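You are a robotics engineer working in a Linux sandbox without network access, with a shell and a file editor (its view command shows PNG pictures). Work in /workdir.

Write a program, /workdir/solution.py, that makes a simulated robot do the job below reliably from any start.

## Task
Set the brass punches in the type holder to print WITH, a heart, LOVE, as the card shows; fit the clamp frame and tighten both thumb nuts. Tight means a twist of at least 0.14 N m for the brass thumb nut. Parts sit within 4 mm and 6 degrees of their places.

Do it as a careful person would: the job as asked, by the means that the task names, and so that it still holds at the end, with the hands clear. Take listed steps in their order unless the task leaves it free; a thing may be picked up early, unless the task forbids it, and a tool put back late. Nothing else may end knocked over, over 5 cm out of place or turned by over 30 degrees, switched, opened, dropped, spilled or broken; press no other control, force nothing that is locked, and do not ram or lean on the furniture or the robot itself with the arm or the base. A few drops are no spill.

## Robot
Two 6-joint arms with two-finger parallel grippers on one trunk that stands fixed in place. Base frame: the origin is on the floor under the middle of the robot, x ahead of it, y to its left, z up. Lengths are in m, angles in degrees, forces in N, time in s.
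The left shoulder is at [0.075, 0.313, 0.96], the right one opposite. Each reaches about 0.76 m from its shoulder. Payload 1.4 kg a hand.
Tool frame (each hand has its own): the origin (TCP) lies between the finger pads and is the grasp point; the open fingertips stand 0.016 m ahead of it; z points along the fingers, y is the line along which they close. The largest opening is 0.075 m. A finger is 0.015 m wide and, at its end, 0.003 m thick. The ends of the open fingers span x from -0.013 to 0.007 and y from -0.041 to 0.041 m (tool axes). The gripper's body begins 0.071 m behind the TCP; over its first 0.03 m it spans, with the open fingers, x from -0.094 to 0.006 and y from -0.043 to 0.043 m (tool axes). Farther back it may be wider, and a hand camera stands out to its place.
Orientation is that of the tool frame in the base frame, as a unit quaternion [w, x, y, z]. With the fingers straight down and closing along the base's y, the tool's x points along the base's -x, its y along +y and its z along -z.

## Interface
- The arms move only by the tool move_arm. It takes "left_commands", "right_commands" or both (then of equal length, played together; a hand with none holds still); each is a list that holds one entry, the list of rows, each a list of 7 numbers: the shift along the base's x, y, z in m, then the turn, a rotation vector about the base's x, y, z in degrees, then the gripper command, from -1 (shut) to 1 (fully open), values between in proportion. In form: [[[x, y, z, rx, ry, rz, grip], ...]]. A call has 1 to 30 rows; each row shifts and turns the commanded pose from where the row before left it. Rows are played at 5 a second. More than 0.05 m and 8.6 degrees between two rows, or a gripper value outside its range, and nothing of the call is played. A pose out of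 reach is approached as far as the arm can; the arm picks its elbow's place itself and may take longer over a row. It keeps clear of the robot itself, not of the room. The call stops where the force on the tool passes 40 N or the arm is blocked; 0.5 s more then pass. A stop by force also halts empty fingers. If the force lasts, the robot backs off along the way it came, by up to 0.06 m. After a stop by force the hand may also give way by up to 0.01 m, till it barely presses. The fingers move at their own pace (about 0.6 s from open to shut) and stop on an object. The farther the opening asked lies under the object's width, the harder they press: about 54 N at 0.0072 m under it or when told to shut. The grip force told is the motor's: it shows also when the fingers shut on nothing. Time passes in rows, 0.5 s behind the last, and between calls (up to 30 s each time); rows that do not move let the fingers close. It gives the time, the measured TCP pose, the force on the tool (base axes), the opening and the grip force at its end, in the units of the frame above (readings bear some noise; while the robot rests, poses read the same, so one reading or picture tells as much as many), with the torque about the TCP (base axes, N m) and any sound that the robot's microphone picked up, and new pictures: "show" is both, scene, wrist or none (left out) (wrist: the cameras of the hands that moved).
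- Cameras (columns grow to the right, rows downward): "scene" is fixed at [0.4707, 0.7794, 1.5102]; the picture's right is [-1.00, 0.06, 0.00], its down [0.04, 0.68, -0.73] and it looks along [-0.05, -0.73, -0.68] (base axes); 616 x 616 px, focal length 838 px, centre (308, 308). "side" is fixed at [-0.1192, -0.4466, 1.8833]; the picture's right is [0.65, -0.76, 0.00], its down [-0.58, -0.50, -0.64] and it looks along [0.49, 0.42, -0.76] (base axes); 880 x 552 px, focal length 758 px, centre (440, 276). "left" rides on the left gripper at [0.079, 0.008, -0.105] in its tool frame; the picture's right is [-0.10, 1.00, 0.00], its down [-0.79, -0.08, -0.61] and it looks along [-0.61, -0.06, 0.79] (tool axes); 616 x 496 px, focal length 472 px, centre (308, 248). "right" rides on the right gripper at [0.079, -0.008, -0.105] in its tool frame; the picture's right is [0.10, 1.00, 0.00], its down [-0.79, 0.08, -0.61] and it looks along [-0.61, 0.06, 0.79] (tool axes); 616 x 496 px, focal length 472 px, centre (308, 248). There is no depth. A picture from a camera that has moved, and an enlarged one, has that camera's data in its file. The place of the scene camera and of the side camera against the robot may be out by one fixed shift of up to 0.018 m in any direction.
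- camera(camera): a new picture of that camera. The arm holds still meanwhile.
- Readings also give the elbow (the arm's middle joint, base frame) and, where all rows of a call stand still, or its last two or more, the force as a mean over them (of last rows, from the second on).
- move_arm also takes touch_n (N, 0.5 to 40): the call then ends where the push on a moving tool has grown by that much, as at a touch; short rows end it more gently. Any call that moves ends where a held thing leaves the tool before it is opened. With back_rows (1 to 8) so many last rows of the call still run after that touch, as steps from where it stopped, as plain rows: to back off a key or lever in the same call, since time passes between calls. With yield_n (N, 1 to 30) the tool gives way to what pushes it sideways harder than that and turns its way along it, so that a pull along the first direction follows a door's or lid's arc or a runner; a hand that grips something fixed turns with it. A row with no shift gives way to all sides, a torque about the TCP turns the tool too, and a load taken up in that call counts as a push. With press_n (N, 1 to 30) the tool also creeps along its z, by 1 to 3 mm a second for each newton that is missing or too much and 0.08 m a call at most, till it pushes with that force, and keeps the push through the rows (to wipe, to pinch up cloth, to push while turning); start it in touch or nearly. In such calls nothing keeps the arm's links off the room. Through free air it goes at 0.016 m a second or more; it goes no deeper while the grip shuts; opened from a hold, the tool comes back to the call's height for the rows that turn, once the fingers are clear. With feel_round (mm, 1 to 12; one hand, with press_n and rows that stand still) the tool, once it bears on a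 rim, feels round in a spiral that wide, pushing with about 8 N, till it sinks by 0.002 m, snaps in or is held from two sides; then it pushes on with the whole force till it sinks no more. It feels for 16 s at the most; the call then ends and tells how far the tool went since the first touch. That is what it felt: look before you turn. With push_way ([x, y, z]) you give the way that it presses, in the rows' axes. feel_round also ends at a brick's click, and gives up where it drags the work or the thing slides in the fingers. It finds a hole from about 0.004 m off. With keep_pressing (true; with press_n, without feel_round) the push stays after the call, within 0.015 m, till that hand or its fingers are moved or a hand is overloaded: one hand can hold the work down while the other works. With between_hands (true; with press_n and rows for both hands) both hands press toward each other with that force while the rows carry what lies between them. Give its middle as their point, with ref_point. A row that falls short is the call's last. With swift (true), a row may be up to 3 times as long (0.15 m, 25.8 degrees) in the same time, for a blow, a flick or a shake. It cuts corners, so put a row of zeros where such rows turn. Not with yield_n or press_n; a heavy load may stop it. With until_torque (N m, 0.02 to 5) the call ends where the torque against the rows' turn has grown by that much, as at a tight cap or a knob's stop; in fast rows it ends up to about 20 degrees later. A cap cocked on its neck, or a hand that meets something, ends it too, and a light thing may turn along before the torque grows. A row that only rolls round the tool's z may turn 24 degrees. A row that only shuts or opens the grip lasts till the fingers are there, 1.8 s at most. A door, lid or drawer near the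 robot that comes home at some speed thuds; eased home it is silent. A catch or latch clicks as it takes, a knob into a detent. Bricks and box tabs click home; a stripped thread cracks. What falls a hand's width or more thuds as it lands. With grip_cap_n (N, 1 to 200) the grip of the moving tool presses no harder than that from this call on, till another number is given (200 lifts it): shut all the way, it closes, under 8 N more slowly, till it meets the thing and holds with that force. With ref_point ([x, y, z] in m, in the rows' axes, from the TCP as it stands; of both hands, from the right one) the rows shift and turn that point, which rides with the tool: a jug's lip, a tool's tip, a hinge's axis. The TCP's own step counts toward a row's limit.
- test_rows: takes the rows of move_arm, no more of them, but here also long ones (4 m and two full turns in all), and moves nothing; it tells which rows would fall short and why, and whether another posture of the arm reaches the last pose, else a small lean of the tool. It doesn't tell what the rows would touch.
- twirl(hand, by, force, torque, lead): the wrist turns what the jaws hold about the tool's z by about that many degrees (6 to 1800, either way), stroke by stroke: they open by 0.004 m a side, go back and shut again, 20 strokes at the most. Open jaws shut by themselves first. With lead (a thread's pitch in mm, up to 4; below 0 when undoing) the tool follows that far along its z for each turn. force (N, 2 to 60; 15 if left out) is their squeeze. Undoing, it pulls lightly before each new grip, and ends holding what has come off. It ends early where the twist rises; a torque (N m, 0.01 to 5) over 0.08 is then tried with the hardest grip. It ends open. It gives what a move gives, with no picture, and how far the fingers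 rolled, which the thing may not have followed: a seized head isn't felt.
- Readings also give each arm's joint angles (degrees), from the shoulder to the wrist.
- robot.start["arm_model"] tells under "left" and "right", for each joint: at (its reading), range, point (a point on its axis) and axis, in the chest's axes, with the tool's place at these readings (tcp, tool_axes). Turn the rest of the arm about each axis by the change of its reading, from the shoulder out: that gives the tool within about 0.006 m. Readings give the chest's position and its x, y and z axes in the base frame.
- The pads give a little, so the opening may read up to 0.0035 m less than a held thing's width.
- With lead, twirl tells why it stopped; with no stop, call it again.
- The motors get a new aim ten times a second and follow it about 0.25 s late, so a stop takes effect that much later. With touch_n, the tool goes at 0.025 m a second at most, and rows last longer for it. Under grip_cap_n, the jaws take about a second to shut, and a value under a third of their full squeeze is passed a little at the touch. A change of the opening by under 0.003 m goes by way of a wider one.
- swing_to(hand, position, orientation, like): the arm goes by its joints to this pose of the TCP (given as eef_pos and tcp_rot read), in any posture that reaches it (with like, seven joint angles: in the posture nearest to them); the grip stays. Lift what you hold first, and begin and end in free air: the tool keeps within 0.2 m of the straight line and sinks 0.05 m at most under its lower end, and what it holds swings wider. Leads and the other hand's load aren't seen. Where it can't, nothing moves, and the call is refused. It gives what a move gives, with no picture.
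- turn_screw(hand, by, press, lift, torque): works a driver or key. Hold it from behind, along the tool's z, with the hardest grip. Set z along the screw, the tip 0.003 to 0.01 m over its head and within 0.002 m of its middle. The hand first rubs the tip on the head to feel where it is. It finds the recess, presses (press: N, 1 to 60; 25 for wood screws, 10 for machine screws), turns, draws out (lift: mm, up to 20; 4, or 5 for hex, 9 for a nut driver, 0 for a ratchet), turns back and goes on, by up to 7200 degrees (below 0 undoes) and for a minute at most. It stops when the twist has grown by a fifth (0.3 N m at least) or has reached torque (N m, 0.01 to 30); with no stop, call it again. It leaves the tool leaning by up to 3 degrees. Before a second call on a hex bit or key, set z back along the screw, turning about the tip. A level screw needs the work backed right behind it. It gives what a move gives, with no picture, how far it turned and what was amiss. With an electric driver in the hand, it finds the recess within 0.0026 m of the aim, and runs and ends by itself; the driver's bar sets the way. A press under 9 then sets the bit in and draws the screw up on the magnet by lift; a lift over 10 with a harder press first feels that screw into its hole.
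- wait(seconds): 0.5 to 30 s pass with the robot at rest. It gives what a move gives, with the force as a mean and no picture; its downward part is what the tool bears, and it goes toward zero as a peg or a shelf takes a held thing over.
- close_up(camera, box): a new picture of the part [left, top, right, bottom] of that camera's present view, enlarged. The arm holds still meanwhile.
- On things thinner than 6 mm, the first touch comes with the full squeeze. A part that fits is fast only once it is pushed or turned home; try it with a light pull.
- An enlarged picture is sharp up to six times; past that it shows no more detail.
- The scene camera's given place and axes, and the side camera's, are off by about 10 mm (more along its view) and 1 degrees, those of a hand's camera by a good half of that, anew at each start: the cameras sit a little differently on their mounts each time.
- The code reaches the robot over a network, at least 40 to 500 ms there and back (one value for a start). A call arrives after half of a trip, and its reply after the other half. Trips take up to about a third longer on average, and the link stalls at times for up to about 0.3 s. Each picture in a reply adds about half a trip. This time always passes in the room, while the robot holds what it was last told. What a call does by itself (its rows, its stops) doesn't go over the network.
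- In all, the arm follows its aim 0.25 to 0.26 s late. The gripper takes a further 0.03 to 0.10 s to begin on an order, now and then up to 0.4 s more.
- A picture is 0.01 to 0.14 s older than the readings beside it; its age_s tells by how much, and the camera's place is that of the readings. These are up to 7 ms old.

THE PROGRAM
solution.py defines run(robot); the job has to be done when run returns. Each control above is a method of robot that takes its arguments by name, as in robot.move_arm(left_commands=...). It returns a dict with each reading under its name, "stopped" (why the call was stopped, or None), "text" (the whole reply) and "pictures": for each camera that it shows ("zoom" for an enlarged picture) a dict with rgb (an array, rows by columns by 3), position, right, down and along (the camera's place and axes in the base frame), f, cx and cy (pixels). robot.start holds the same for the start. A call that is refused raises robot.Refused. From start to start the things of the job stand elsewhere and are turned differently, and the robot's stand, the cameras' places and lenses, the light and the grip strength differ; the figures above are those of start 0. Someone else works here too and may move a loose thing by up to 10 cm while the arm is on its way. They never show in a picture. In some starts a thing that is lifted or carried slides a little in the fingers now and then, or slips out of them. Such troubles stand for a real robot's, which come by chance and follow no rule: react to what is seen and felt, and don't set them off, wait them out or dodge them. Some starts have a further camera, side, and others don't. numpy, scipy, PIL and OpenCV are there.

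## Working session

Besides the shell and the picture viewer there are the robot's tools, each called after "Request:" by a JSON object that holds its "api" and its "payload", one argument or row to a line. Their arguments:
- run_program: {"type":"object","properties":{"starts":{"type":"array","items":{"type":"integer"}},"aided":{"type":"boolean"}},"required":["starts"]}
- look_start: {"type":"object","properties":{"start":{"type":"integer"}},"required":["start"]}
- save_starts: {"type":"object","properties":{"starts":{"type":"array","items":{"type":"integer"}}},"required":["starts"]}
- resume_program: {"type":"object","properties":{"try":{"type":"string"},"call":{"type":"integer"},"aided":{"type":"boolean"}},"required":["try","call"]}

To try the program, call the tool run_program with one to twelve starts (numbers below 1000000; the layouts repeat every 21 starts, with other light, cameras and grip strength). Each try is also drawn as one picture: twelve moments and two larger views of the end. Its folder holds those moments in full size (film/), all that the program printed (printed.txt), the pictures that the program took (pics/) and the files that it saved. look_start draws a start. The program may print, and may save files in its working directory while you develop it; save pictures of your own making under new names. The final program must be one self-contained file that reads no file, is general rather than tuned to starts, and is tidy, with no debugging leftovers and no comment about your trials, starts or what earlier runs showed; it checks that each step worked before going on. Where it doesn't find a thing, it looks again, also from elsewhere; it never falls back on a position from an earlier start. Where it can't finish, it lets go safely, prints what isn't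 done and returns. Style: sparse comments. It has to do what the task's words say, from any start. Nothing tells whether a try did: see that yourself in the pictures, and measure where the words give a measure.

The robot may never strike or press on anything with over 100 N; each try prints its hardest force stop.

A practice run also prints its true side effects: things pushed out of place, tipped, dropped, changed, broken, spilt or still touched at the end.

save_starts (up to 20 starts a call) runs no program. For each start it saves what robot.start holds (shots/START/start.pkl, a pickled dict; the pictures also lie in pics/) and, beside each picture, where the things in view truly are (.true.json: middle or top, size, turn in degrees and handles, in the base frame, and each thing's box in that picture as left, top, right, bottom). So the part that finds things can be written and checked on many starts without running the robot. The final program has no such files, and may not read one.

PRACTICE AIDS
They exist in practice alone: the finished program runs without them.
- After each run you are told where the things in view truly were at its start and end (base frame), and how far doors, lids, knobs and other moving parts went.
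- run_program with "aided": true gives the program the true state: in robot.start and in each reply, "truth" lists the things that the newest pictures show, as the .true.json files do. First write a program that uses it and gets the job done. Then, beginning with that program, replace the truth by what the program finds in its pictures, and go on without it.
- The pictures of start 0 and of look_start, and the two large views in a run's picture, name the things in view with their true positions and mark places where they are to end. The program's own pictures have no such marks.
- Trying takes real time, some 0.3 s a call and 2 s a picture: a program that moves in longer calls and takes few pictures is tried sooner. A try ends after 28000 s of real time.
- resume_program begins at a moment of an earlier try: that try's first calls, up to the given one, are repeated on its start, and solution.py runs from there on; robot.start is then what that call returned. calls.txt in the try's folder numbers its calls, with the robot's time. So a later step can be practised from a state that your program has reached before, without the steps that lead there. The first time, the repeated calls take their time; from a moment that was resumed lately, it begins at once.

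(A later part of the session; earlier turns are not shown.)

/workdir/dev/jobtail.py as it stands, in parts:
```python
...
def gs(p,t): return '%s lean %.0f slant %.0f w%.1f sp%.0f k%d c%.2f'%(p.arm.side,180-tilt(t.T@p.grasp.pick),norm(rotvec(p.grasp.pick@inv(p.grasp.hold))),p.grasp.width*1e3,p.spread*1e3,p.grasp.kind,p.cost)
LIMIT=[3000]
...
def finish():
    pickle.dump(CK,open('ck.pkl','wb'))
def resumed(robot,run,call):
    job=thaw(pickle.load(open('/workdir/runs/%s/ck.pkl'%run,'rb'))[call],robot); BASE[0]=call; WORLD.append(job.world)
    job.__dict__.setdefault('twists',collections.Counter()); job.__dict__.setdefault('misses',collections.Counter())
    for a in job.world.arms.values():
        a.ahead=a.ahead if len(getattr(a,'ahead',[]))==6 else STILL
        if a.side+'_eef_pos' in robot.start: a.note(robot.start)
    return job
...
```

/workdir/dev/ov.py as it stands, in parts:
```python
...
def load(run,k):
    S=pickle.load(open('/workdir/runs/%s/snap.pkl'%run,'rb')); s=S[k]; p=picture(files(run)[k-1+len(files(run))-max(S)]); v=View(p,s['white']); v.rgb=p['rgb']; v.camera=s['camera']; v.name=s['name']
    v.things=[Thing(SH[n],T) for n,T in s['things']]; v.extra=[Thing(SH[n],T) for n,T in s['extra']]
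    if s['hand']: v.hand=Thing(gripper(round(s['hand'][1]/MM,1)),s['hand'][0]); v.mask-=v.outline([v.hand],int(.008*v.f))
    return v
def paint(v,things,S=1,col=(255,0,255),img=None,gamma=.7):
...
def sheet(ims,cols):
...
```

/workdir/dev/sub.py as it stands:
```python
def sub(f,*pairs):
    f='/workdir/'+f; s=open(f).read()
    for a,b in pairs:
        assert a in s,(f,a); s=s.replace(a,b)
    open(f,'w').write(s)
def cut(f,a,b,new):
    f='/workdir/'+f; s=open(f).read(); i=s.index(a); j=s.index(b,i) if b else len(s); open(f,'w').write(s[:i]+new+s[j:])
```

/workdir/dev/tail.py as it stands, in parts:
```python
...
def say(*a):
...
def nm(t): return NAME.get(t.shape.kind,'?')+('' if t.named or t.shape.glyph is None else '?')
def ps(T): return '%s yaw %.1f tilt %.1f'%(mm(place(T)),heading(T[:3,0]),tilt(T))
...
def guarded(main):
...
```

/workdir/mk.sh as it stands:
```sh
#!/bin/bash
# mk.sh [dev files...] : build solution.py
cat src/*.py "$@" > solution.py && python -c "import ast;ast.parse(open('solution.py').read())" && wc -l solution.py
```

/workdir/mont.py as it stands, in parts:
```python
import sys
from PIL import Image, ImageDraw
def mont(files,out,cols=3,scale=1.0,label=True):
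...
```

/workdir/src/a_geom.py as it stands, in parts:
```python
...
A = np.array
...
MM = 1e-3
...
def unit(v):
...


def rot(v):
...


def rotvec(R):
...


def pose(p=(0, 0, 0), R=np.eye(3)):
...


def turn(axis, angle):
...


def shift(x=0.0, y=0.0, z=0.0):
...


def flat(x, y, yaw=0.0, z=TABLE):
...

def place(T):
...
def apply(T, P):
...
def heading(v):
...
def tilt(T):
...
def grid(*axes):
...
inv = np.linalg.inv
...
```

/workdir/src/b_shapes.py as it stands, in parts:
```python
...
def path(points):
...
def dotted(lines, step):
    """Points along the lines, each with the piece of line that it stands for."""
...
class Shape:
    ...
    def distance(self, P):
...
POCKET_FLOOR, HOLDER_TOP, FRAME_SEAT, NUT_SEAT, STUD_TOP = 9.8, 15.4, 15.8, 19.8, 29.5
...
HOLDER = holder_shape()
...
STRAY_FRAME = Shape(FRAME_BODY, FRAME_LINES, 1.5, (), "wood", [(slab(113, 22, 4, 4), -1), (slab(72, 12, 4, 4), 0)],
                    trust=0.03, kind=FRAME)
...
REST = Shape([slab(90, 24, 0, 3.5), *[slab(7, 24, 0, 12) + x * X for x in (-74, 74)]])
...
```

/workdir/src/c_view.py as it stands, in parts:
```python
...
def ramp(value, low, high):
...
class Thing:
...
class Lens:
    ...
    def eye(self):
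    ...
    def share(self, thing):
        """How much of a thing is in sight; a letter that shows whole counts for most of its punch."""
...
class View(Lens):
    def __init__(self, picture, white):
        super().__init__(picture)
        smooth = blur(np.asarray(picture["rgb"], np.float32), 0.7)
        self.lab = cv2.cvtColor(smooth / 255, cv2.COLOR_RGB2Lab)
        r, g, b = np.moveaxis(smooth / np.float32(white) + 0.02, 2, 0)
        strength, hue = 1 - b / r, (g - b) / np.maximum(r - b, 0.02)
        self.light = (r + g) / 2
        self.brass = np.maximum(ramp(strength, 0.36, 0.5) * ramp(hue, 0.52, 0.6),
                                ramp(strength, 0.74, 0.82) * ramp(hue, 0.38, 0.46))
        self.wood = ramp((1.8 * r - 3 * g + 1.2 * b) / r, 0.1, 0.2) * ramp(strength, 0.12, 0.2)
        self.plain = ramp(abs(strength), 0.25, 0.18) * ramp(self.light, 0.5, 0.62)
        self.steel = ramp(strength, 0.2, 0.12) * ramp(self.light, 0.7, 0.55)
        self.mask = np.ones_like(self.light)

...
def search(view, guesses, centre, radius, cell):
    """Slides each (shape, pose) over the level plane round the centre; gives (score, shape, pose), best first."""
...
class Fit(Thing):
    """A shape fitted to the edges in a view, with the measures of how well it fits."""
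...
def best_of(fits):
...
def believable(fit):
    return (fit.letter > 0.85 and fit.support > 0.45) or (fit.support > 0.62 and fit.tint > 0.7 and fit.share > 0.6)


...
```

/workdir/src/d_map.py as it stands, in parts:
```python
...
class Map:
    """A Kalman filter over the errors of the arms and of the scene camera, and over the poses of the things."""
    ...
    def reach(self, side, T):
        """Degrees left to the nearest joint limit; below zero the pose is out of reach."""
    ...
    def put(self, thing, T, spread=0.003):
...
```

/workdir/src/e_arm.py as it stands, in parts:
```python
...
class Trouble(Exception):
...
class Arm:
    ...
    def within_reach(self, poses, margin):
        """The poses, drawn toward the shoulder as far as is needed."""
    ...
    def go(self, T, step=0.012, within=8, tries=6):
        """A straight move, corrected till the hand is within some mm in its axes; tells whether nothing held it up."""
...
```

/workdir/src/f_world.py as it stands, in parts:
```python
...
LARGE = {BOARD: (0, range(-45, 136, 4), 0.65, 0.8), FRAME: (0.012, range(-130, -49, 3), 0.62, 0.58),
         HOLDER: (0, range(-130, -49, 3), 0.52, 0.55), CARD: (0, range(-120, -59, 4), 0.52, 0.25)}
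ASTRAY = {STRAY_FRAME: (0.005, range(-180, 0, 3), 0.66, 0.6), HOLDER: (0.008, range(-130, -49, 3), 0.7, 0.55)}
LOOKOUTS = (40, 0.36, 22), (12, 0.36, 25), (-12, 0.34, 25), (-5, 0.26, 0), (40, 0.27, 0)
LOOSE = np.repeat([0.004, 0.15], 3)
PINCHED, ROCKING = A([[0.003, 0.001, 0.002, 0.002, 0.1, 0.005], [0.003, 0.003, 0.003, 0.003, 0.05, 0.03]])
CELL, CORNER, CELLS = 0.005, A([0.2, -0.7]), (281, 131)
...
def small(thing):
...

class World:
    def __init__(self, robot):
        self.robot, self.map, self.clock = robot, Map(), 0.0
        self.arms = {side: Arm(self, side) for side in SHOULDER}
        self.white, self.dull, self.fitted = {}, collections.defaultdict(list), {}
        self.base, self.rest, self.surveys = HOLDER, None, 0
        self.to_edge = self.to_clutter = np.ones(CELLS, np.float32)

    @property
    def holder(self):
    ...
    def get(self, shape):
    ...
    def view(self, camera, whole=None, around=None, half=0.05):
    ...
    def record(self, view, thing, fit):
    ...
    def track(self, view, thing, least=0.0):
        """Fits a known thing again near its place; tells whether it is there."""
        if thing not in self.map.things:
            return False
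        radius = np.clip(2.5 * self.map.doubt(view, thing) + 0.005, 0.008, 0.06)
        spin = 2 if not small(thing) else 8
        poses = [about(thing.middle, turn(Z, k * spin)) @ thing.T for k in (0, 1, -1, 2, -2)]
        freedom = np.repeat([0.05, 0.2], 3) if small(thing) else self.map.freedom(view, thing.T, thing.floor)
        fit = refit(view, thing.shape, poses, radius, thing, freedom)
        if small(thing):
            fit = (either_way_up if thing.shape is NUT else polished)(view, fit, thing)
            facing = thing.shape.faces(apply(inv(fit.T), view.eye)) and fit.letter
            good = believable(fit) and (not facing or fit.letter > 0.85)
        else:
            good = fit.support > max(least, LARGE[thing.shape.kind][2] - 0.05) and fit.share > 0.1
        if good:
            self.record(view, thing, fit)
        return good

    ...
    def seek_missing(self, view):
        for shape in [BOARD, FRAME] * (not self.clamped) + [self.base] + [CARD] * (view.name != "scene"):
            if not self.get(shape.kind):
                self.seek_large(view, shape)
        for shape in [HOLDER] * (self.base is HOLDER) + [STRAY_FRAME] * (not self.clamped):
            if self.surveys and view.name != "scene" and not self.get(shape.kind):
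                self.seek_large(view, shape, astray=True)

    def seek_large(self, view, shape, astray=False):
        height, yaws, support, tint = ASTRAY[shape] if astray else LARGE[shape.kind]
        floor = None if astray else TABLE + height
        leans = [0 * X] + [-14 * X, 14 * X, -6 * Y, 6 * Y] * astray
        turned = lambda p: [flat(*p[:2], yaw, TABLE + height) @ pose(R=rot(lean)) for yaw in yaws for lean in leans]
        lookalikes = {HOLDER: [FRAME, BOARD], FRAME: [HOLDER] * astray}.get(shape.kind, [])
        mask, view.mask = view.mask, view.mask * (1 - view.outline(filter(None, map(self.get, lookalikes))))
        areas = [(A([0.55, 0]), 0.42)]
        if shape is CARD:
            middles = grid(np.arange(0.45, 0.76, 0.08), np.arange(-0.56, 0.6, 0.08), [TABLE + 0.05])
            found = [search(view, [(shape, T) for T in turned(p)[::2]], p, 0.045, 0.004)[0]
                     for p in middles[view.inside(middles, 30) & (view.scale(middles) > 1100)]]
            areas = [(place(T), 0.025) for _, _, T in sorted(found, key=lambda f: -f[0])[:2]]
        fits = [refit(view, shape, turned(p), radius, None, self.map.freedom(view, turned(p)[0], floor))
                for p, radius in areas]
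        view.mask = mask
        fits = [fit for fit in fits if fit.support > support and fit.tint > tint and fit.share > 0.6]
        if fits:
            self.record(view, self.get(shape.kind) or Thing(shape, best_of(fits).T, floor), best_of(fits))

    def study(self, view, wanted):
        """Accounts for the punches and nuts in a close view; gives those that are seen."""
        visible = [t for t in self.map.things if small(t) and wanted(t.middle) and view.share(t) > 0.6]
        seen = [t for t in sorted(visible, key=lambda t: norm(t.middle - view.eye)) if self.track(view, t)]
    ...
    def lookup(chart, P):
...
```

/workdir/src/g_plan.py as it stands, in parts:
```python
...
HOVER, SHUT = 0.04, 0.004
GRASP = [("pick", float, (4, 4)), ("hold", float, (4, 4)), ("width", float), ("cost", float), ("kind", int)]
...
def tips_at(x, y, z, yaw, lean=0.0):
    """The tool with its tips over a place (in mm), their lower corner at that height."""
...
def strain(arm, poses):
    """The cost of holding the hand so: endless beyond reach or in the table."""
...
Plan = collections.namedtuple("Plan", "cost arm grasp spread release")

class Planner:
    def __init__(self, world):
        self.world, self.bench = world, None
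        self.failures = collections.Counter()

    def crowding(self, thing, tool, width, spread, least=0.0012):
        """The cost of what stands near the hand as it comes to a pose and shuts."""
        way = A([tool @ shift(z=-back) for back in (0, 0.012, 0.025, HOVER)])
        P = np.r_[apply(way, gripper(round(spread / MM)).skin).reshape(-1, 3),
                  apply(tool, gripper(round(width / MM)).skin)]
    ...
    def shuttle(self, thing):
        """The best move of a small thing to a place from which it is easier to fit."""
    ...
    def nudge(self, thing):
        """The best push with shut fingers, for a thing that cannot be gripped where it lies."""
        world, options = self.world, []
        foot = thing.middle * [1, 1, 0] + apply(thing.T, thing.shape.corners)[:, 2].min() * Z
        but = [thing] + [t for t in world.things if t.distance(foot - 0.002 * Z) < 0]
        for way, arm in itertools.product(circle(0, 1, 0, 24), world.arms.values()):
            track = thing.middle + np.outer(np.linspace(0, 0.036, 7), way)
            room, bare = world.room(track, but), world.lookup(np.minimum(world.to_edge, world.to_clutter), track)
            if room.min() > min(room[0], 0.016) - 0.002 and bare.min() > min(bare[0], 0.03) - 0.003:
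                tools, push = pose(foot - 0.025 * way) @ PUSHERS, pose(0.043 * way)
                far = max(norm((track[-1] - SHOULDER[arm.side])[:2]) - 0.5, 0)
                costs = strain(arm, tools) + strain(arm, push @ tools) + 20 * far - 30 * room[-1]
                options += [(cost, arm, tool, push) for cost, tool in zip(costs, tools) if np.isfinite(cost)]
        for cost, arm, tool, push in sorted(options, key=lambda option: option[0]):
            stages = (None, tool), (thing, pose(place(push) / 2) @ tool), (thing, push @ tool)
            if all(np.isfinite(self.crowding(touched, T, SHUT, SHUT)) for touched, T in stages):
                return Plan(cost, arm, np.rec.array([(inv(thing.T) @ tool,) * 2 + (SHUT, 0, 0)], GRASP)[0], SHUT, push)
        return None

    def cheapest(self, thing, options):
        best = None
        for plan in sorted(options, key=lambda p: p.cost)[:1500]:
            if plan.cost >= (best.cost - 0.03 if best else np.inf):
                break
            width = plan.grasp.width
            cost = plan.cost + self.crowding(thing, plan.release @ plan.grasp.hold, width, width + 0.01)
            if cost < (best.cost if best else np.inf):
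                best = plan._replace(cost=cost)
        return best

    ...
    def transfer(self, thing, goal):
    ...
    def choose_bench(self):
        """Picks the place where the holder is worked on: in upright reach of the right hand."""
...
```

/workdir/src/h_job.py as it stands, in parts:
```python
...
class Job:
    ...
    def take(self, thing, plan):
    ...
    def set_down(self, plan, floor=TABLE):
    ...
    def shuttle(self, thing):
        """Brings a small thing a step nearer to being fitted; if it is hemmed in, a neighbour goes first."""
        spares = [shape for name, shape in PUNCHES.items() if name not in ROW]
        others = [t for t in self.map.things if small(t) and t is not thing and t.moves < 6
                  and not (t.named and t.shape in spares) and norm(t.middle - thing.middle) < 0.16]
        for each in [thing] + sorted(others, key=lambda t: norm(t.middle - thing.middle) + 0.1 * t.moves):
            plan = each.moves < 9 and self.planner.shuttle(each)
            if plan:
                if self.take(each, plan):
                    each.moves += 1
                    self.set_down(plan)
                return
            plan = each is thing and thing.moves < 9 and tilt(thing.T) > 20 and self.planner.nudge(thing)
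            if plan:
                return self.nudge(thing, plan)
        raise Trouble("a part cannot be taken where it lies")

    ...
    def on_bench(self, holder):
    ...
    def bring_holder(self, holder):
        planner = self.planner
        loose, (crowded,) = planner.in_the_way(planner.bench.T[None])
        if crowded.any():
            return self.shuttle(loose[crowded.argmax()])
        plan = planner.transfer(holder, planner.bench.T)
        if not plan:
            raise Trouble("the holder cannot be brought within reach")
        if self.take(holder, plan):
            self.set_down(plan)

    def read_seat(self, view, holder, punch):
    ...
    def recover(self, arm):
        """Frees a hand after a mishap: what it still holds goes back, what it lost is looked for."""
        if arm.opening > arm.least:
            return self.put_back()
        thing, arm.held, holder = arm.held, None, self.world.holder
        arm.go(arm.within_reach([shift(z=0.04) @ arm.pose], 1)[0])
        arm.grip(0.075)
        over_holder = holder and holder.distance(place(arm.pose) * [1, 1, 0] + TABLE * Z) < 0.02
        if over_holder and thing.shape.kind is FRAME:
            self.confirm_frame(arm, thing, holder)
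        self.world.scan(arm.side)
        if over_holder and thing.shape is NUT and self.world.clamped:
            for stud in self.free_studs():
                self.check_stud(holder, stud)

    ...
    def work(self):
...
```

```bash
cd /workdir && grep "saw . holder\|NEW . holder" runs/039_start79/trace.txt | cut -c1-140 | head -12; cat > /tmp/d4.py <<'E'
import sys; sys.path[:0]=['/workdir/dev']
import ov
from dv import *
def landed(things,shape,T):
    base=flat(*T[:2,3],heading(T[:3,0])); half=shape.corners.max(0)[:2]
    P=apply(inv(base),np.concatenate([apply(t.T,t.shape.dots[0]) for t in things if hasattr(t.shape,'dots')]))
    P=np.r_[P[(abs(P[:,:2])<half).all(1)],grid(*np.outer(half,[-1,1]),[0,-.01])]
    F=ConvexHull(P).equations; F=F[F[:,2]>.5]; f=F[(-F[:,3]/F[:,2]).argmin()]
    return base@pose(-f[3]*f[:3],rot(np.degrees(np.arccos(min(f[2],1)))*unit(np.cross(Z,f[:3]))))
ims=[]
for run,ks,T0 in (('039_start79',(40,47,48,49),flat(.548,-.043,-89)),('035_start1024',(32,47),flat(.401,-.088,-88))):
  for k in ks:
    v=ov.load(run,k); t0=time.time()
    G=[landed(v.things,HOLDER,shift(x*MM,y*MM)@T0@turn(Z,a)) for x in range(-9,10,3) for y in (-4,0,4) for a in (-2,0,2)]
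    t1=time.time()-t0
    fr=np.r_[.05,.05,.003,.03,.03,.2]
    fits=[Fit(v,HOLDER,T,.004,None,freedom=fr) for T in G]; f=best_of(fits)
    print(k,(f.middle*1e3).round(),rotvec(turn(Z,90)@f.T).round(),'sup %.2f tint %.2f sh %.2f'%(f.support,f.tint,f.share),t1,rotvec(turn(Z,90)@landed(v.things,HOLDER,f.T)).round())
    im=ov.paint(v,[f],.8,(0,255,0)); ims.append(im)
ov.sheet(ims,3)
E
python /tmp/d4.py
```

```text
 14 p5      20   NEW s holder [616.4 -34.8 760. ] yaw -87.3 tilt 0.0 d [-0.  -0.1 -0.2] sup 0.64 tint 0.58 let 0.00 sh 1.00
 30 p20     41   saw l holder [607.5 -31.3 760. ] yaw -87.7 tilt 0.1 d [ 0.1 -2.1 -0. ] sup 0.59 tint 0.80 let 0.00 sh 1.00
 35 p24     47   saw l holder [607.9 -22.9 760. ] yaw -87.2 tilt 0.0 d [ 0.1 -0.1  0. ] sup 0.63 tint 0.76 let 0.00 sh 0.94
 41 p27     61   saw l holder [607.8 -22.4 760. ] yaw -87.2 tilt 0.0 d [ 0.  0. -0.] sup 0.71 tint 0.76 let 0.00 sh 0.55
 45 p29     69   saw r holder [605.4 -21.8 760. ] yaw -87.2 tilt 0.0 d [ 0.1 -0.2 -0. ] sup 0.56 tint 0.79 let 0.00 sh 1.00
 47 p30     75   saw r holder [604.6 -20.7 760. ] yaw -87.3 tilt 0.0 d [-0.8  1.1  0. ] sup 0.61 tint 0.80 let 0.00 sh 1.00
 53 p33     85   saw r holder [604.  -20.4 760. ] yaw -87.4 tilt 0.0 d [-0.1 -0.  -0. ] sup 0.61 tint 0.85 let 0.00 sh 0.36
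 72 p38    122   saw r holder [603.6 -22.1 760. ] yaw -87.7 tilt 0.0 d [ 0.5 -1.5  0. ] sup 0.60 tint 0.71 let 0.00 sh 0.67
 74 p39    126   saw r holder [602.2 -21.5 760. ] yaw -87.6 tilt 0.0 d [-1.4  0.6  0. ] sup 0.58 tint 0.73 let 0.00 sh 0.70
40 [545. -43. 784.] [-16.  -2.   1.] sup 0.49 tint 0.80 sh 0.66 0.03937721252441406 [-17.  -1.   1.]
47 [546. -45. 783.] [-17.  -2.   2.] sup 0.68 tint 0.46 sh 0.52 0.04042220115661621 [-17.  -1.   2.]
48 [546. -43. 783.] [-18.  -1.   3.] sup 0.72 tint 0.42 sh 0.96 0.03812074661254883 [-18.  -1.   3.]
49 [545. -43. 784.] [-16.  -2.   0.] sup 0.57 tint 0.54 sh 0.59 0.03844046592712402 [-17.  -1.   1.]
32 [400. -85. 775.] [-0.  0.  3.] sup 0.49 tint 0.29 sh 0.74 0.03467106819152832 [0. 0. 3.]
47 [409. -89. 775.] [ 0. -0. -1.] sup 0.40 tint 0.29 sh 0.84 0.03455018997192383 [ 0.  0. -1.]
```

View /workdir/v/m.png

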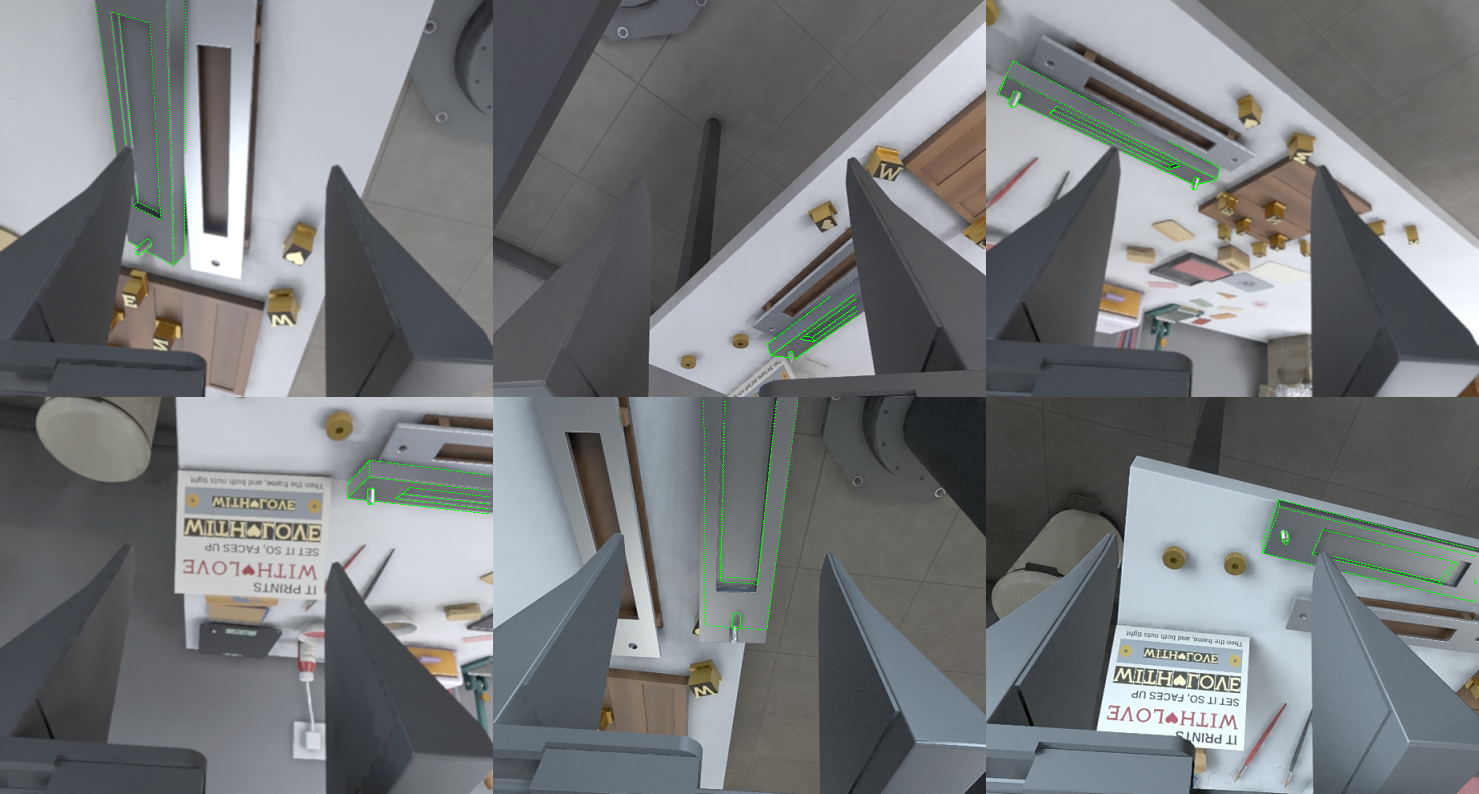

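```bash
cd /workdir && grep -n "dots" src/b_shapes.py | head; cat > /tmp/e4.py <<'E'
import sys; sys.path[:0]=['/workdir/dev']
from sub import *
sub('src/c_view.py',
('''        self.brass = np.maximum(ramp(strength, 0.36, 0.5) * ramp(hue, 0.52, 0.6),
                                ramp(strength, 0.74, 0.82) * ramp(hue, 0.38, 0.46))
''','''        self.brass = np.max([ramp(strength, low, high) * ramp(hue, least, least + 0.08) for low, high, least in
                             ((0.36, 0.5, 0.52), (0.62, 0.7, 0.47), (0.74, 0.82, 0.38))], 0)
'''),
('''    return (fit.letter > 0.85 and fit.support > 0.45) or (fit.support > 0.62 and fit.tint > 0.7 and fit.share > 0.6)
''','''    shaped = fit.support > 0.62 and fit.share > 0.6 and fit.tint > 0.7 - 0.45 * ramp(fit.support, 0.78, 0.9)
    return shaped or (fit.letter > 0.85 and fit.support > 0.45)
'''))
sub('src/f_world.py',
('HOLDER: (0.008, range(-130, -49, 3), 0.7, 0.55)}','HOLDER: (0.008, range(-130, -49, 3), 0.72, 0.25)}'),
('''class World:
''','''def landed(shape, T, points):
    """The pose in which a flat-bottomed shape comes to rest if it falls onto the table and some points."""
    base, half = flat(*T[:2, 3], heading(T[:3, 0])), shape.corners.max(0)[:2]
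    P = apply(inv(base), points)
    faces = ConvexHull(np.r_[P[(abs(P[:, :2]) < half).all(1)], grid(*np.outer(half, [-1, 1]), [0, -0.01])]).equations
    top = max(faces[faces[:, 2] > 0.3], key=lambda face: face[3] / face[2], default=np.r_[Z, 0])
    return base @ pose(-top[3] * top[:3], rot(np.degrees(np.arccos(min(top[2], 1))) * unit(np.cross(Z, top[:3]))))


class World:
'''),
('''self.white, self.dull, self.fitted = {}, collections.defaultdict(list), {}''','''self.white, self.dull, self.fitted, self.falls = {}, collections.defaultdict(list), {}, {}'''),
('''        freedom = np.repeat([0.05, 0.2], 3) if small(thing) else self.map.freedom(view, thing.T, thing.floor)
''','''        steady = thing.floor or thing.shape is HOLDER
        freedom = np.repeat([0.05, 0.2], 3) if small(thing) else self.map.freedom(view, thing.T, steady)
'''),
('''        for shape in [HOLDER] * (self.base is HOLDER) + [STRAY_FRAME] * (not self.clamped):
            if self.surveys and view.name != "scene" and not self.get(shape.kind):
                self.seek_large(view, shape, astray=True)
''','''        for shape in [HOLDER] * (self.base is HOLDER) + [STRAY_FRAME] * (not self.clamped):
            if self.surveys and view.name != "scene" and not self.get(shape.kind):
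                self.seek_fallen(view, shape) or self.seek_large(view, shape, astray=True)

    def note_fall(self, shape, T):
        points = [apply(t.T, P) for t in self.things for P in (t.shape.corners, t.shape.dots[0])]
        self.falls[shape.kind] = flat(*T[:2, 3], heading(T[:3, 0])), np.concatenate(points + [np.zeros((0, 3))])

    def seek_fallen(self, view, shape):
        """Looks for a large thing where it slipped, leaning on what stood there; tells whether it is found."""
        T, points = self.falls.get(shape.kind, (None, None))
        if T is None or view.share(Thing(shape, landed(shape, T, points))) < 0.45:
            return False
        found = []
        for x, y in grid(range(-42, 43, 14), range(-45, 46, 6)) * MM:
            poses = [landed(shape, T @ shift(x, y) @ turn(Z, yaw), points) for yaw in range(-12, 13, 3)]
            found += search(view, [(shape, pose) for pose in poses], apply(poses[4], shape.middle), 0.006, 2 * MM)[:2]
        poses = [pose for _, _, pose in sorted(found, key=lambda f: -f[0])[:40]]
        for _ in range(2):
            fits = [Fit(view, shape, landed(shape, pose, points), 0.004, freedom=RESTING) for pose in poses]
            poses = [fit.T for fit in sorted(fits, key=lambda fit: -fit.score)[:8]]
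        fit = best_of(fits)
        if fit.support < LARGE[shape.kind][2] or fit.share < 0.55:
            return False
        self.record(view, Thing(shape, fit.T, None), fit)
        return True
'''),
('''LOOSE = np.repeat([0.004, 0.15], 3)
''','''LOOSE, RESTING = np.repeat([0.004, 0.15], 3), A([0.05, 0.05, 0.002, 0.02, 0.02, 0.2])
'''))
s=open('src/f_world.py').read()
a=s.index('    def seek_fallen'); b=s.index('    def seek_large')
t=s[a:b].replace('(shape, pose) for pose in poses','(shape, P) for P in poses').replace('[pose for _, _, pose in','[P for _, _, P in').replace('landed(shape, pose, points), 0.004, freedom=RESTING) for pose in','landed(shape, P, points), 0.004, freedom=RESTING) for P in')
open('src/f_world.py','w').write(s[:a]+t+s[b:])
sub('src/g_plan.py',
('''    def cheapest(self, thing, options):
''','''    def shove(self, holder):
        """The best push from within its pocket, for a holder that lies too close to something to be gripped."""
        world, options = self.world, []
        for side, yaw, slant in grid([-1, 1], [0, 180], range(-20, 46, 5)):
            push = pose(0.035 * side * unit(holder.T[:3, 1] * [1, 1, 0]))
            P = apply(pose(0.7 * place(push)) @ holder.T, HOLDER.dots[0])
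            room = min(world.room(P, [holder]).min(), world.lookup(world.to_edge, P).min() + 0.01)
            tip = shift(0, 0.004 * side, (POCKET_FLOOR + 1 + abs(slant) / 20) * MM)
            tool = tip @ turn(X, slant) @ tips_at(0, 0, 0, yaw)
            for arm in world.arms.values():
                cost = strain(arm, A([holder.T, push @ holder.T]) @ tool).sum() - 100 * room
                if room > -0.002 and np.isfinite(cost):
                    cost += self.crowding(holder, holder.T @ tool, SHUT, SHUT)
                    options.append(pushing(cost, arm, tool, push))
        return min((plan for plan in options if np.isfinite(plan.cost)), key=lambda plan: plan.cost, default=None)

    def cheapest(self, thing, options):
'''),
('''                return Plan(cost, arm, np.rec.array([(inv(thing.T) @ tool,) * 2 + (SHUT, 0, 0)], GRASP)[0], SHUT, push)
''','''                return pushing(cost, arm, inv(thing.T) @ tool, push)
'''),
('''class Planner:
''','''def pushing(cost, arm, tool, push):
    return Plan(cost, arm, np.rec.array([(tool, tool, SHUT, 0, 0)], GRASP)[0], SHUT, push)


class Planner:
'''))
sub('src/h_job.py',
('''        if not plan:
            raise Trouble("the holder cannot be brought within reach")
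        if self.take(holder, plan):
            self.set_down(plan)
''','''        if plan:
            return self.take(holder, plan) and self.set_down(plan)
        near = [t for t in loose if holder.distance(t.middle) < 0.03]
        plan = holder.moves < 3 and planner.shove(holder)
        if not plan and not near:
            raise Trouble("the holder cannot be brought within reach")
        return self.nudge(holder, plan) if plan else self.shuttle(min(near, key=lambda t: t.moves))
'''),
('''        thing, arm.held, holder = arm.held, None, self.world.holder
''','''        thing, arm.held, holder = arm.held, None, self.world.holder
        if not small(thing):
            self.world.note_fall(thing.shape, arm.pose @ arm.in_hand)
'''))
E
python /tmp/e4.py; sed -n 60,100p src/b_shapes.py
```

```text
61:            self.dots = dotted(np.concatenate(lines), step)
63:            self.glyph_dots = dotted(np.concatenate([loop(np.c_[g, np.full(len(g), 24)]) for g in glyph]), step)
88:        parts = [self.dots]
95:            parts.append(self.glyph_dots)
        if len(lines):
            self.dots = dotted(np.concatenate(lines), step)
        if glyph:
            self.glyph_dots = dotted(np.concatenate([loop(np.c_[g, np.full(len(g), 24)]) for g in glyph]), step)

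    def distance(self, P):
        return (P @ self.planes[..., :3].reshape(-1, 3).T + self.planes[..., 3].ravel()).reshape(
            P.shape[:-1] + self.planes.shape[:2]).max(-1).min(-1)

    def hides(self, P, eye, margin=-1e-4):
        at_point = self.planes[..., :3] @ P.T + self.planes[..., 3:] - margin
        slope = (self.planes[..., :3] @ eye + self.planes[..., 3] - margin)[..., None] - at_point
        cross = -at_point / np.where(abs(slope) < 1e-9, 1e-9, slope)
        enter, leave = np.where(slope < 0, cross, 0).max(1), np.where(slope < 0, 1, cross).min(1)
        return (enter < leave).any(0)

    def faces(self, eye):
        return self.glyph is not None and unit(eye - 0.024 * Z)[2] > 0.3

    def coat(self, eye, pixels, size):
        image = np.zeros(size, np.float32)
        for points, sign in self.patches + ([(self.solids[1][1::2], 0)] if self.faces(eye) else []):
            hull = cv2.convexHull((np.clip(pixels(points), -2e3, 2e3) * 8).astype(np.int32))
            cv2.fillConvexPoly(image, hull, sign, shift=3)
        return image

    def edges(self, eye, letter=True):
        """Edge points in sight of the eye, their pieces, and whether the pale side is known to be on their left."""
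        parts = [self.dots]
        for x, radius, low, high in self.drums:
            angles = np.radians(heading(eye - x * MM * X) + np.linspace(-90, 90, 9))
            foot = np.c_[x + radius * np.cos(angles), radius * np.sin(angles), np.full(9, low)]
            parts.append(dotted(path(np.r_[foot[:1] + (high - low) * Z, foot, foot[-1:] + (high - low) * Z]), 1.0))
        plain = sum(len(p) for p, _ in parts)
        if letter and self.faces(eye):
            parts.append(self.glyph_dots)
        P, pieces = map(np.concatenate, zip(*parts))
        seen = ~self.hides(P, eye)
        return P[seen], pieces[seen], (np.arange(len(P)) >= plain)[seen]
```

```bash
cd /workdir && cat > /tmp/e5.py <<'E'
import sys; sys.path[:0]=['/workdir/dev']
from sub import *
sub('src/b_shapes.py',
('''        if len(lines):
            self.dots = dotted(np.concatenate(lines), step)
''','''        self.dots = dotted(np.concatenate(lines), step) if len(lines) else (self.corners, 0 * self.corners)
'''))
E
python /tmp/e5.py; sed -n 44,60p src/b_shapes.py; cat > /tmp/d5.py <<'E'
import sys; sys.path[:0]=['/workdir/dev']
import ov
from dv import *
def fake(things):
    w=World.__new__(World); w.map=Map(); w.arms={'left':1,'right':1}; w.fitted={}; w.rest=None; w.aim=lambda v:v; w.base=HOLDER; w.surveys=1; w.falls={}
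    for t in things:
        if t.shape is not REST: w.map.put(t,t.T)
    return w
run,k0,ks,T0=[('039_start79',39,(40,45,46,47,48,49,51),flat(.52,-.07,-88)),('035_start1024',31,(32,38,42,47,48),flat(.418,-.1,-90))][int(sys.argv[1])]
w=fake([t for t in ov.load(run,k0).things if t.shape is not HOLDER]); w.note_fall(HOLDER,T0)
for k in ks:
    v=ov.load(run,k); got=[]; w.record=lambda v,t,f: got.append(f); t0=time.time(); w.seek_fallen(v,HOLDER)
    print(k,v.name,[((f.middle*1e3).round(),rotvec(turn(Z,90)@f.T).round(),'sup %.2f tint %.2f sh %.2f'%(f.support,f.tint,f.share)) for f in got],'%.1fs'%(time.time()-t0),flush=True)
E
(python /tmp/d5.py 0 > /tmp/o0 2>&1 & python /tmp/d5.py 1 > /tmp/o1 2>&1; wait); cat /tmp/o0 /tmp/o1; cat dev/why.py dev/y4.py
```

```text
class Shape:
    """Convex solids and their looks: edges, drums (x, radius, low, high), and patches that have or lack a colour."""

    def __init__(self, solids, lines=(), step=1.0, drums=(), colour=None, patches=None, glyph=None, rough=0.05,
                 trust=0.3, kind=None):
        self.kind, self.solids = kind or self, [np.asarray(s, float) * MM for s in solids]
        self.corners = np.concatenate(self.solids)
        self.middle = (self.corners.min(0) + self.corners.max(0)) / 2
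        self.radius = norm(self.corners - self.middle, axis=1).max()
        self.grain, self.trust = min(self.radius / 3, 0.012), trust
        faces = [np.unique(ConvexHull(s).equations.round(6), axis=0) for s in self.solids]
        self.hull = ConvexHull(self.corners).equations
        self.planes = A([np.resize(f, (max(map(len, faces)), 4)) for f in faces])
        self.drums, self.colour, self.glyph, self.rough = drums, colour, glyph, rough * MM
        self.patches = [(np.asarray(p) * MM, sign) for p, sign in patches or [(s, 1) for s in solids]]
        self.dots = dotted(np.concatenate(lines), step) if len(lines) else (self.corners, 0 * self.corners)
40 right [] 8.1s
45 left [] 0.0s
46 left [] 0.0s
47 left [(array([547., -90., 784.]), array([-17.,  -1.,   3.]), 'sup 0.53 tint 0.46 sh 0.62')] 7.6s
48 right [(array([546., -43., 783.]), array([-18.,  -1.,   2.]), 'sup 0.72 tint 0.42 sh 0.97')] 7.8s
49 right [(array([546., -42., 783.]), array([-17.,  -1.,   1.]), 'sup 0.56 tint 0.52 sh 0.60')] 7.4s
51 right [] 7.5s
32 right [(array([401., -91., 786.]), array([2., 5., 2.]), 'sup 0.68 tint 0.32 sh 0.70')] 8.0s
38 left [(array([403., -89., 786.]), array([2., 5., 2.]), 'sup 0.57 tint 0.46 sh 0.96')] 7.7s
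42 left [(array([403., -90., 786.]), array([2., 5., 2.]), 'sup 0.55 tint 0.87 sh 0.98')] 7.7s
47 right [(array([403., -90., 786.]), array([2., 6., 2.]), 'sup 0.60 tint 0.29 sh 0.80')] 7.7s
48 right [(array([403., -90., 786.]), array([2., 6., 2.]), 'sup 0.61 tint 0.53 sh 0.99')] 7.7s
import sys; sys.path[:0]=['/workdir/dev']
from ck import *
run,name=sys.argv[1],sys.argv[2]; call=int(sys.argv[3]) if len(sys.argv)>3 else None
job=load(run,call); w=job.world; pl=job.planner
for t in w.map.things: print(nm(t),ps(t.T),t.moves,t.named)
t=job.loose(PUNCHES[name] if name in PUNCHES else NUT)[0]
gr=slanted(t,grasps_of(t.shape),(0,-12,12,-24,24))
for arm in w.arms.values():
    c=strain(arm,t.T@gr.pick); print(arm.side,'reachable',np.isfinite(c).sum(),'of',len(c))
    H=pl.holds(arm,t,gr); print(len(H)); [print('  ',gs(p,t)) for p in H[:8]]
p=pl.shuttle(t); print(p and (gs(p,t),ps(p.release)))
im=chart(job,[t],6); cv2.imwrite('/workdir/v/m.png',im)
def probe(job):
    "dev only: torque at which each nut starts to move"
    arm=job.right; h=job.world.holder
    for stud in job.nuts:
        way=job.stroke(h,stud,NUT_SEAT)@NUT_GRIP; T=way[len(way)//2]; arm.asked=.034
        arm.travel(T@shift(z=-HOVER)); job.sight_nut(h,stud); arm.go(T@shift(z=-.02),within=2); arm.go(T,within=1,tries=3); arm.grip(0)
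        for k in range(6):
            r=arm.play([np.r_[0,0,0,arm.read[:3,2]]*1.2,STILL,STILL]); say('PROBE',stud,r['right_moment'][2],[t[2] for t in truth('nut')],joints('right',arm.read)[5])
        arm.grip(.034); arm.go(arm.pose@shift(z=-HOVER))
def main(robot):
    job=resumed(robot,'018_start1',593)
    try:
        job.work(lambda: len(LOG)<520); checkpoint(job); probe(job)
    finally: finish()
run=guarded(main)
```

```bash
cd /workdir && cat > /tmp/e6.py <<'E'
import sys; sys.path[:0]=['/workdir/dev']
from sub import *
sub('src/f_world.py',('fit.share < 0.55:','fit.share < 0.68:'))
sub('src/h_job.py',
('''        arm.go(arm.within_reach([shift(z=0.04) @ arm.pose], 1)[0])
''','''        arm.go(arm.within_reach([shift(z=0.04 if small(thing) else 0.09) @ arm.pose], 1)[0])
'''))
E
python /tmp/e6.py; cat dev/ck.py | head -20; grep -n "CK" runs/039_start79/trace.txt | head -8;  grep -n "CK" runs/039_start63/trace.txt | head -8; sed -n '78,84p' runs/039_start79/calls.txt | cut -c1-150; sed -n '80,86p' runs/039_start63/calls.txt | cut -c1-150
cat > /tmp/d6.py <<'E'
import sys; sys.path[:0]=['/workdir/dev']
from ck import *
job=load('039_start63',None); w=job.world; pl=job.planner; h=w.holder
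p=pl.shove(h); print(gs(p,h),place(p.release),ps(h.T@p.grasp.pick))
for d in (.010,.015,.02,.025,.035):
    T=h.T; h.T=pose(unit(place(p.release))*d)@T; q=pl.transfer(h,pl.bench.T); print(d,q and gs(q,h)); h.T=T
job=load('039_start79',83); w=job.world; pl=job.planner
w.falls={}; w.note_fall(HOLDER,flat(0,0)); h=Thing(HOLDER,None,None); w.map.put(h,landed(HOLDER,flat(.5415,-.043,-88),w.falls[HOLDER][1])); print(h.middle,tilt(h.T)); pl.choose_bench(); q=pl.transfer(h,pl.bench.T); print(q and gs(q,h), q and ps(h.T@q.grasp.pick)); p=pl.shove(h); print(p and (gs(p,h),place(p.release)))
E
python /tmp/d6.py
```

```text
"g,job=load(run,call=None)"
import sys; sys.path[:0]=['/workdir/dev']
import dv,pickle,numpy as np,cv2
g={}; exec(compile(dv.build('/workdir/dev/tail.py','/workdir/dev/jobtail.py'),'sol','exec'),g); globals().update(g)
def load(run,call=None):
    C=pickle.load(open('/workdir/runs/%s/ck.pkl'%run,'rb')); job=thaw(C[call or max(C)],None); WORLD.append(job.world); return job
def chart(job,extra=(),S=4):
    w=job.world; im=np.dstack([np.where(w.to_edge>0,200,60)]*3).astype(np.uint8); im[w.to_clutter<=0]=(0,0,200); im=cv2.resize(im,None,fx=S,fy=S,interpolation=cv2.INTER_NEAREST)
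    px=lambda P: np.int32(((P[...,:2]-CORNER)/CELL+.5)*S)
    im=np.ascontiguousarray(im.transpose(1,0,2)[::-1,::-1]); H,W=im.shape[:2]
    for t,col in [(t,(0,110,0)) for t in w.things]+[(t,(255,0,0)) for t in extra]:
        p=px(apply(t.T,t.shape.corners)); p=np.c_[W-1-p[:,1],H-1-p[:,0]].astype(np.int32); cv2.polylines(im,[cv2.convexHull(p)],True,col,1); cv2.putText(im,nm(t)[:3],tuple(map(int,p.mean(0)+[-6,4])),0,.35,(0,0,0))
    return im
50: 53 p33     85 CK 53
55: 55 p34     92 CK 55
67: 70 p37    117 CK 70
72: 72 p38    122 CK 72
86: 83 p40    139 CK 83
154:159 p74    349 CK 159
226:235 p108   560 CK 235
286:311 p142   762 CK 311
51: 56 p36    120 CK 56
63: 72 p39    152 CK 72
68: 74 p40    157 CK 74
82: 85 p42    178 CK 85
116:120 p61    250 CK 120
143:148 p75    308 CK 148
173:178 p91    369 CK 178
78 131.0 s move_arm
79 132.8 s move_arm
80 136.0 s move_arm
81 137.7 s move_arm
82 138.9 s move_arm
83 139.0 s camera
84 146.2 s move_arm
80 169.3 s move_arm
81 171.5 s move_arm
82 174.9 s move_arm
83 176.9 s move_arm
84 178.5 s move_arm
85 179.1 s camera
86 186.7 s move_armTraceback (most recent call last):
  File "/tmp/d6.py", line 4, in <module>
    p=pl.shove(h); print(gs(p,h),place(p.release),ps(h.T@p.grasp.pick))
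                         ~~^^^^^
  File "sol", line 2305, in gs
AttributeError: 'NoneType' object has no attribute 'arm'
```

```bash
cd /workdir && cat > /tmp/d7.py <<'E'
import sys; sys.path[:0]=['/workdir/dev']
from ck import *
job=load('039_start63',None); w=job.world; pl=job.planner; holder=w.holder; world=w; self=pl
for side in (1,-1):
    push = pose(0.035 * side * unit(holder.T[:3, 1] * [1, 1, 0]))
    P = apply(pose(0.7 * place(push)) @ holder.T, HOLDER.dots[0])
    print(side,place(push),[(nm(t),t.distance(P).min().round(3)) for t in w.things if t.distance(P).min()<.03],world.lookup(world.to_edge, P).min())
    for yaw in (0,180):
      for slant in range(-20,46,5):
        tip = shift(0, 0.004 * side, (POCKET_FLOOR + 1 + abs(slant) / 20) * MM)
        tool = tip @ turn(X, slant) @ tips_at(0, 0, 0, yaw); arm=w.arms['right']
        if side==1 and slant>10: print(yaw,slant,arm.reach(A([holder.T, push @ holder.T]) @ tool),strain(arm, A([holder.T, push @ holder.T]) @ tool),self.crowding(holder, holder.T @ tool, SHUT, SHUT))
E
python /tmp/d7.py
```

```text
1 [ 0.0349 -0.0026  0.    ] [('frame', np.float64(0.029)), ('card', np.float64(0.007)), ('holder', np.float64(-0.005)), ('rest', np.float64(0.027))] 0.16091642855343552
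0 15 [  5.0345 -11.089 ] [0.4194    inf] 0.0
0 20 [  4.9072 -11.089 ] [0.4353    inf] 0.0
0 25 [4.9711 6.6126] [0.4512 0.5218] 0.0
0 30 [5.2453 6.925 ] [0.4665 0.5348] 0.0
0 35 [5.7506 7.4565] [0.4806 0.5469] 0.0
0 40 [6.509  8.2255] [0.4929 0.5575] 0.0
0 45 [7.5425 9.2501] [0.5028 0.5663] 0.0
180 15 [-11.089 -11.089] [inf inf] 0.0
180 20 [-11.089 -11.089] [inf inf] 0.0
180 25 [-11.089 -11.089] [inf inf] 0.0
180 30 [ 13.9813 -11.089 ] [0.2593    inf] 0.0
180 35 [27.1355 -3.0181] [0.2798    inf] 0.0
180 40 [36.3676 18.2315] [0.3046 0.4103] 0.0
180 45 [38.0032 28.9189] [0.3333 0.4383] 0.0
-1 [-0.0349  0.0026 -0.    ] [('frame', np.float64(-0.001)), ('card', np.float64(0.007)), ('nut', np.float64(0.014)), ('holder', np.float64(-0.005)), ('rest', np.float64(-0.002))] 0.1200670251706567
```

```bash
cd /workdir && cat > /tmp/e7.py <<'E'
import sys; sys.path[:0]=['/workdir/dev']
from sub import *
cut('src/g_plan.py','''        world, options = self.world, []
        for side, yaw, slant''','''    def cheapest(''','''        world, outward = self.world, unit(holder.T[:3, 1] * [1, 1, 0])
        room = lambda P: np.minimum(world.room(P, [holder]), world.lookup(world.to_edge, P)).mean()
        side = max((1, -1), key=lambda side: room(apply(holder.T, HOLDER.dots[0]) + 0.02 * side * outward))
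        push, options = pose(0.035 * side * outward), []
        for (yaw, slant), arm in itertools.product(grid([0, 180], range(-20, 46, 5)), world.arms.values()):
            tip = shift(0, 0.004 * side, (POCKET_FLOOR + 1 + abs(slant) / 20) * MM)
            tool = tip @ turn(X, slant) @ tips_at(0, 0, 0, yaw)
            cost = strain(arm, A([holder.T, push @ holder.T]) @ tool).sum()
            options.append(pushing(cost + self.crowding(holder, holder.T @ tool, SHUT, SHUT), arm, tool, push))
        return min((plan for plan in options if np.isfinite(plan.cost)), key=lambda plan: plan.cost, default=None)

''')
E
python /tmp/e7.py; grep -n "def shove" -A18 src/g_plan.py; python /tmp/d6.py
```

```text
264:    def shove(self, holder):
265-        """The best push from within its pocket, for a holder that lies too close to something to be gripped."""
266-        world, outward = self.world, unit(holder.T[:3, 1] * [1, 1, 0])
267-        room = lambda P: np.minimum(world.room(P, [holder]), world.lookup(world.to_edge, P)).mean()
268-        side = max((1, -1), key=lambda side: room(apply(holder.T, HOLDER.dots[0]) + 0.02 * side * outward))
269-        push, options = pose(0.035 * side * outward), []
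270-        for (yaw, slant), arm in itertools.product(grid([0, 180], range(-20, 46, 5)), world.arms.values()):
271-            tip = shift(0, 0.004 * side, (POCKET_FLOOR + 1 + abs(slant) / 20) * MM)
272-            tool = tip @ turn(X, slant) @ tips_at(0, 0, 0, yaw)
273-            cost = strain(arm, A([holder.T, push @ holder.T]) @ tool).sum()
274-            options.append(pushing(cost + self.crowding(holder, holder.T @ tool, SHUT, SHUT), arm, tool, push))
275-        return min((plan for plan in options if np.isfinite(plan.cost)), key=lambda plan: plan.cost, default=None)
276-
277-    def cheapest(self, thing, options):
278-        best = None
279-        for plan in sorted(options, key=lambda p: p.cost)[:1500]:
280-            if plan.cost >= (best.cost - 0.03 if best else np.inf):
281-                break
282-            width = plan.grasp.width
right lean 40 slant 0 w4.0 sp4 k0 c0.71 [ 0.0349 -0.0026  0.    ] [600.  -55.6 785.1] yaw -94.2 tilt 140.0
0.01 right lean 15 slant 15 w10.5 sp18 k102 c1.30
0.015 right lean 15 slant 15 w10.5 sp22 k102 c1.01
0.02 right lean 15 slant 15 w10.5 sp22 k102 c0.97
0.025 right lean 15 slant 15 w10.5 sp22 k102 c0.99
0.035 right lean 20 slant 20 w10.5 sp22 k102 c1.06
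[ 0.5486 -0.0424  0.7827] 17.35818898999073
right lean 3 slant 20 w10.5 sp22 k102 c0.81 [528.5 -43.6 798.9] yaw 92.1 tilt 177.2
('right lean 23 slant 0 w4.0 sp4 k0 c0.33', array([ 0.035 ,  0.0011, -0.    ]))
```

```bash
cd /workdir && cat > /tmp/e8.py <<'E'
import sys; sys.path[:0]=['/workdir/dev']
from sub import *
sub('src/g_plan.py',('(POCKET_FLOOR + 1 + abs(slant) / 20) * MM','(POCKET_FLOOR + 0.3 + abs(slant) / 20) * MM'),
('cost = strain(arm, A([holder.T, push @ holder.T]) @ tool).sum()\n','cost = strain(arm, A([holder.T, push @ holder.T]) @ tool).sum() + abs(slant) / 30\n'))
E
python /tmp/e8.py; cat > dev/y5.py <<'E'
def main(robot):
    run,ck,call,yaw,lean=('039_start79',83,80,180,0) if robot.start['t']<150 else ('039_start63',85,82,0,0)
    job=resumed(robot,run,ck); w=job.world; w.falls={}; a=job.right
    a.held=Thing(HOLDER,np.eye(4)); a.in_hand=inv(tips_at(0,-18.7,10.5,yaw,lean)); a.least=.003; a.asked=0
    say('FALL',ps(a.pose@a.in_hand))
    step=job.step
    def limited():
        if w.holder and job.on_bench(w.holder): return False
        return step()
    Job.step=lambda s: limited()
    LIMIT[0]=robot.start['t']+330
    try: job.work()
    finally: finish()
run=guarded(main)
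E
./mk.sh dev/tail.py dev/jobtail.py dev/y5.py
```

```text
2366 solution.py
```

Request:
{"api": "resume_program", "payload": {
  "try": "039_start63",
  "call": 82
}}

```text
start 63: the program ran to its end; ended at 480 s after 146 calls; force stops 0; side effects: none; picture: runs/040_start63/film.png
truly, at the start (base frame, m): type holder middle [0.653, -0.032, 0.775], turned -92.0 degrees; letter w punch middle [0.486, 0.035, 0.772], turned 25.0 degrees; letter i punch middle [0.543, 0.3, 0.764], turned 102.0 degrees; letter t punch middle [0.46, 0.216, 0.772], turned -91.0 degrees; letter h punch middle [0.495, 0.157, 0.783], turned 78.0 degrees; heart punch middle [0.686, 0.246, 0.772], turned -48.0 degrees; letter l punch middle [0.533, 0.344, 0.772], turned -162.0 degrees; letter o punch middle [0.682, 0.143, 0.772], turned -15.0 degrees; letter v punch middle [0.614, 0.34, 0.772], turned 82.0 degrees; letter e punch middle [0.451, 0.236, 0.766], turned -117.0 degrees; clamp frame middle [0.56, -0.036, 0.774], turned -94.0 degrees; brass thumb nut middle [0.492, -0.052, 0.765], turned 175.0 degrees; brass thumb nut middle [0.489, -0.164, 0.765], turned -24.0 degrees; letter n punch middle [0.568, 0.181, 0.78], turned -90.0 degrees; frame rest middle [0.56, -0.036, 0.766], turned -94.0 degrees; type board middle [0.568, 0.2, 0.765], turned -90.0 degrees
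truly, at the end (base frame, m): type holder middle [0.609, -0.051, 0.775], turned -93.0 degrees; letter w punch middle [0.486, 0.035, 0.772], turned 25.0 degrees; letter i punch middle [0.543, 0.3, 0.764], turned 102.0 degrees; letter t punch middle [0.46, 0.216, 0.772], turned -91.0 degrees; letter h punch middle [0.495, 0.157, 0.783], turned 78.0 degrees; heart punch middle [0.686, 0.246, 0.772], turned -48.0 degrees; letter l punch middle [0.533, 0.344, 0.772], turned -162.0 degrees; letter o punch middle [0.682, 0.143, 0.772], turned -15.0 degrees; letter v punch middle [0.614, 0.34, 0.772], turned 82.0 degrees; letter e punch middle [0.451, 0.236, 0.766], turned -117.0 degrees; clamp frame middle [0.559, -0.036, 0.774], turned -94.0 degrees; brass thumb nut middle [0.492, -0.052, 0.765], turned 175.0 degrees; brass thumb nut middle [0.544, -0.218, 0.765], turned 162.0 degrees; frame rest middle [0.559, -0.036, 0.766], turned -94.0 degrees; type board middle [0.568, 0.2, 0.765], turned -90.0 degrees; letter n punch middle [0.568, 0.181, 0.78], turned -90.0 degrees
Traceback (most recent call last):
  File "solution.py", line 2271, in run
    try: main(Spy(robot))
         ~~~~^^^^^^^^^^^^
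  File "solution.py", line 2364, in main
    try: job.work()
         ~~~~~~~~^^
  File "solution.py", line 2187, in work
    if not self.step():
           ~~~~~~~~~^^
  File "solution.py", line 2362, in <lambda>
    Job.step=lambda s: limited()
                       ~~~~~~~^^
  File "solution.py", line 2361, in limited
    return step()
  File "solution.py", line 2249, in g
    r=f(*a,**k)
  File "solution.py", line 2127, in step
    self.bring_holder(holder)
    ~~~~~~~~~~~~~~~~~^^^^^^^^
  File "solution.py", line 1857, in bring_holder
    raise Trouble("the holder cannot be brought within reach")
<run_path>.Trouble: the holder cannot be brought within reach

calls 146 pics 55 t 478.5 cpu 50
```

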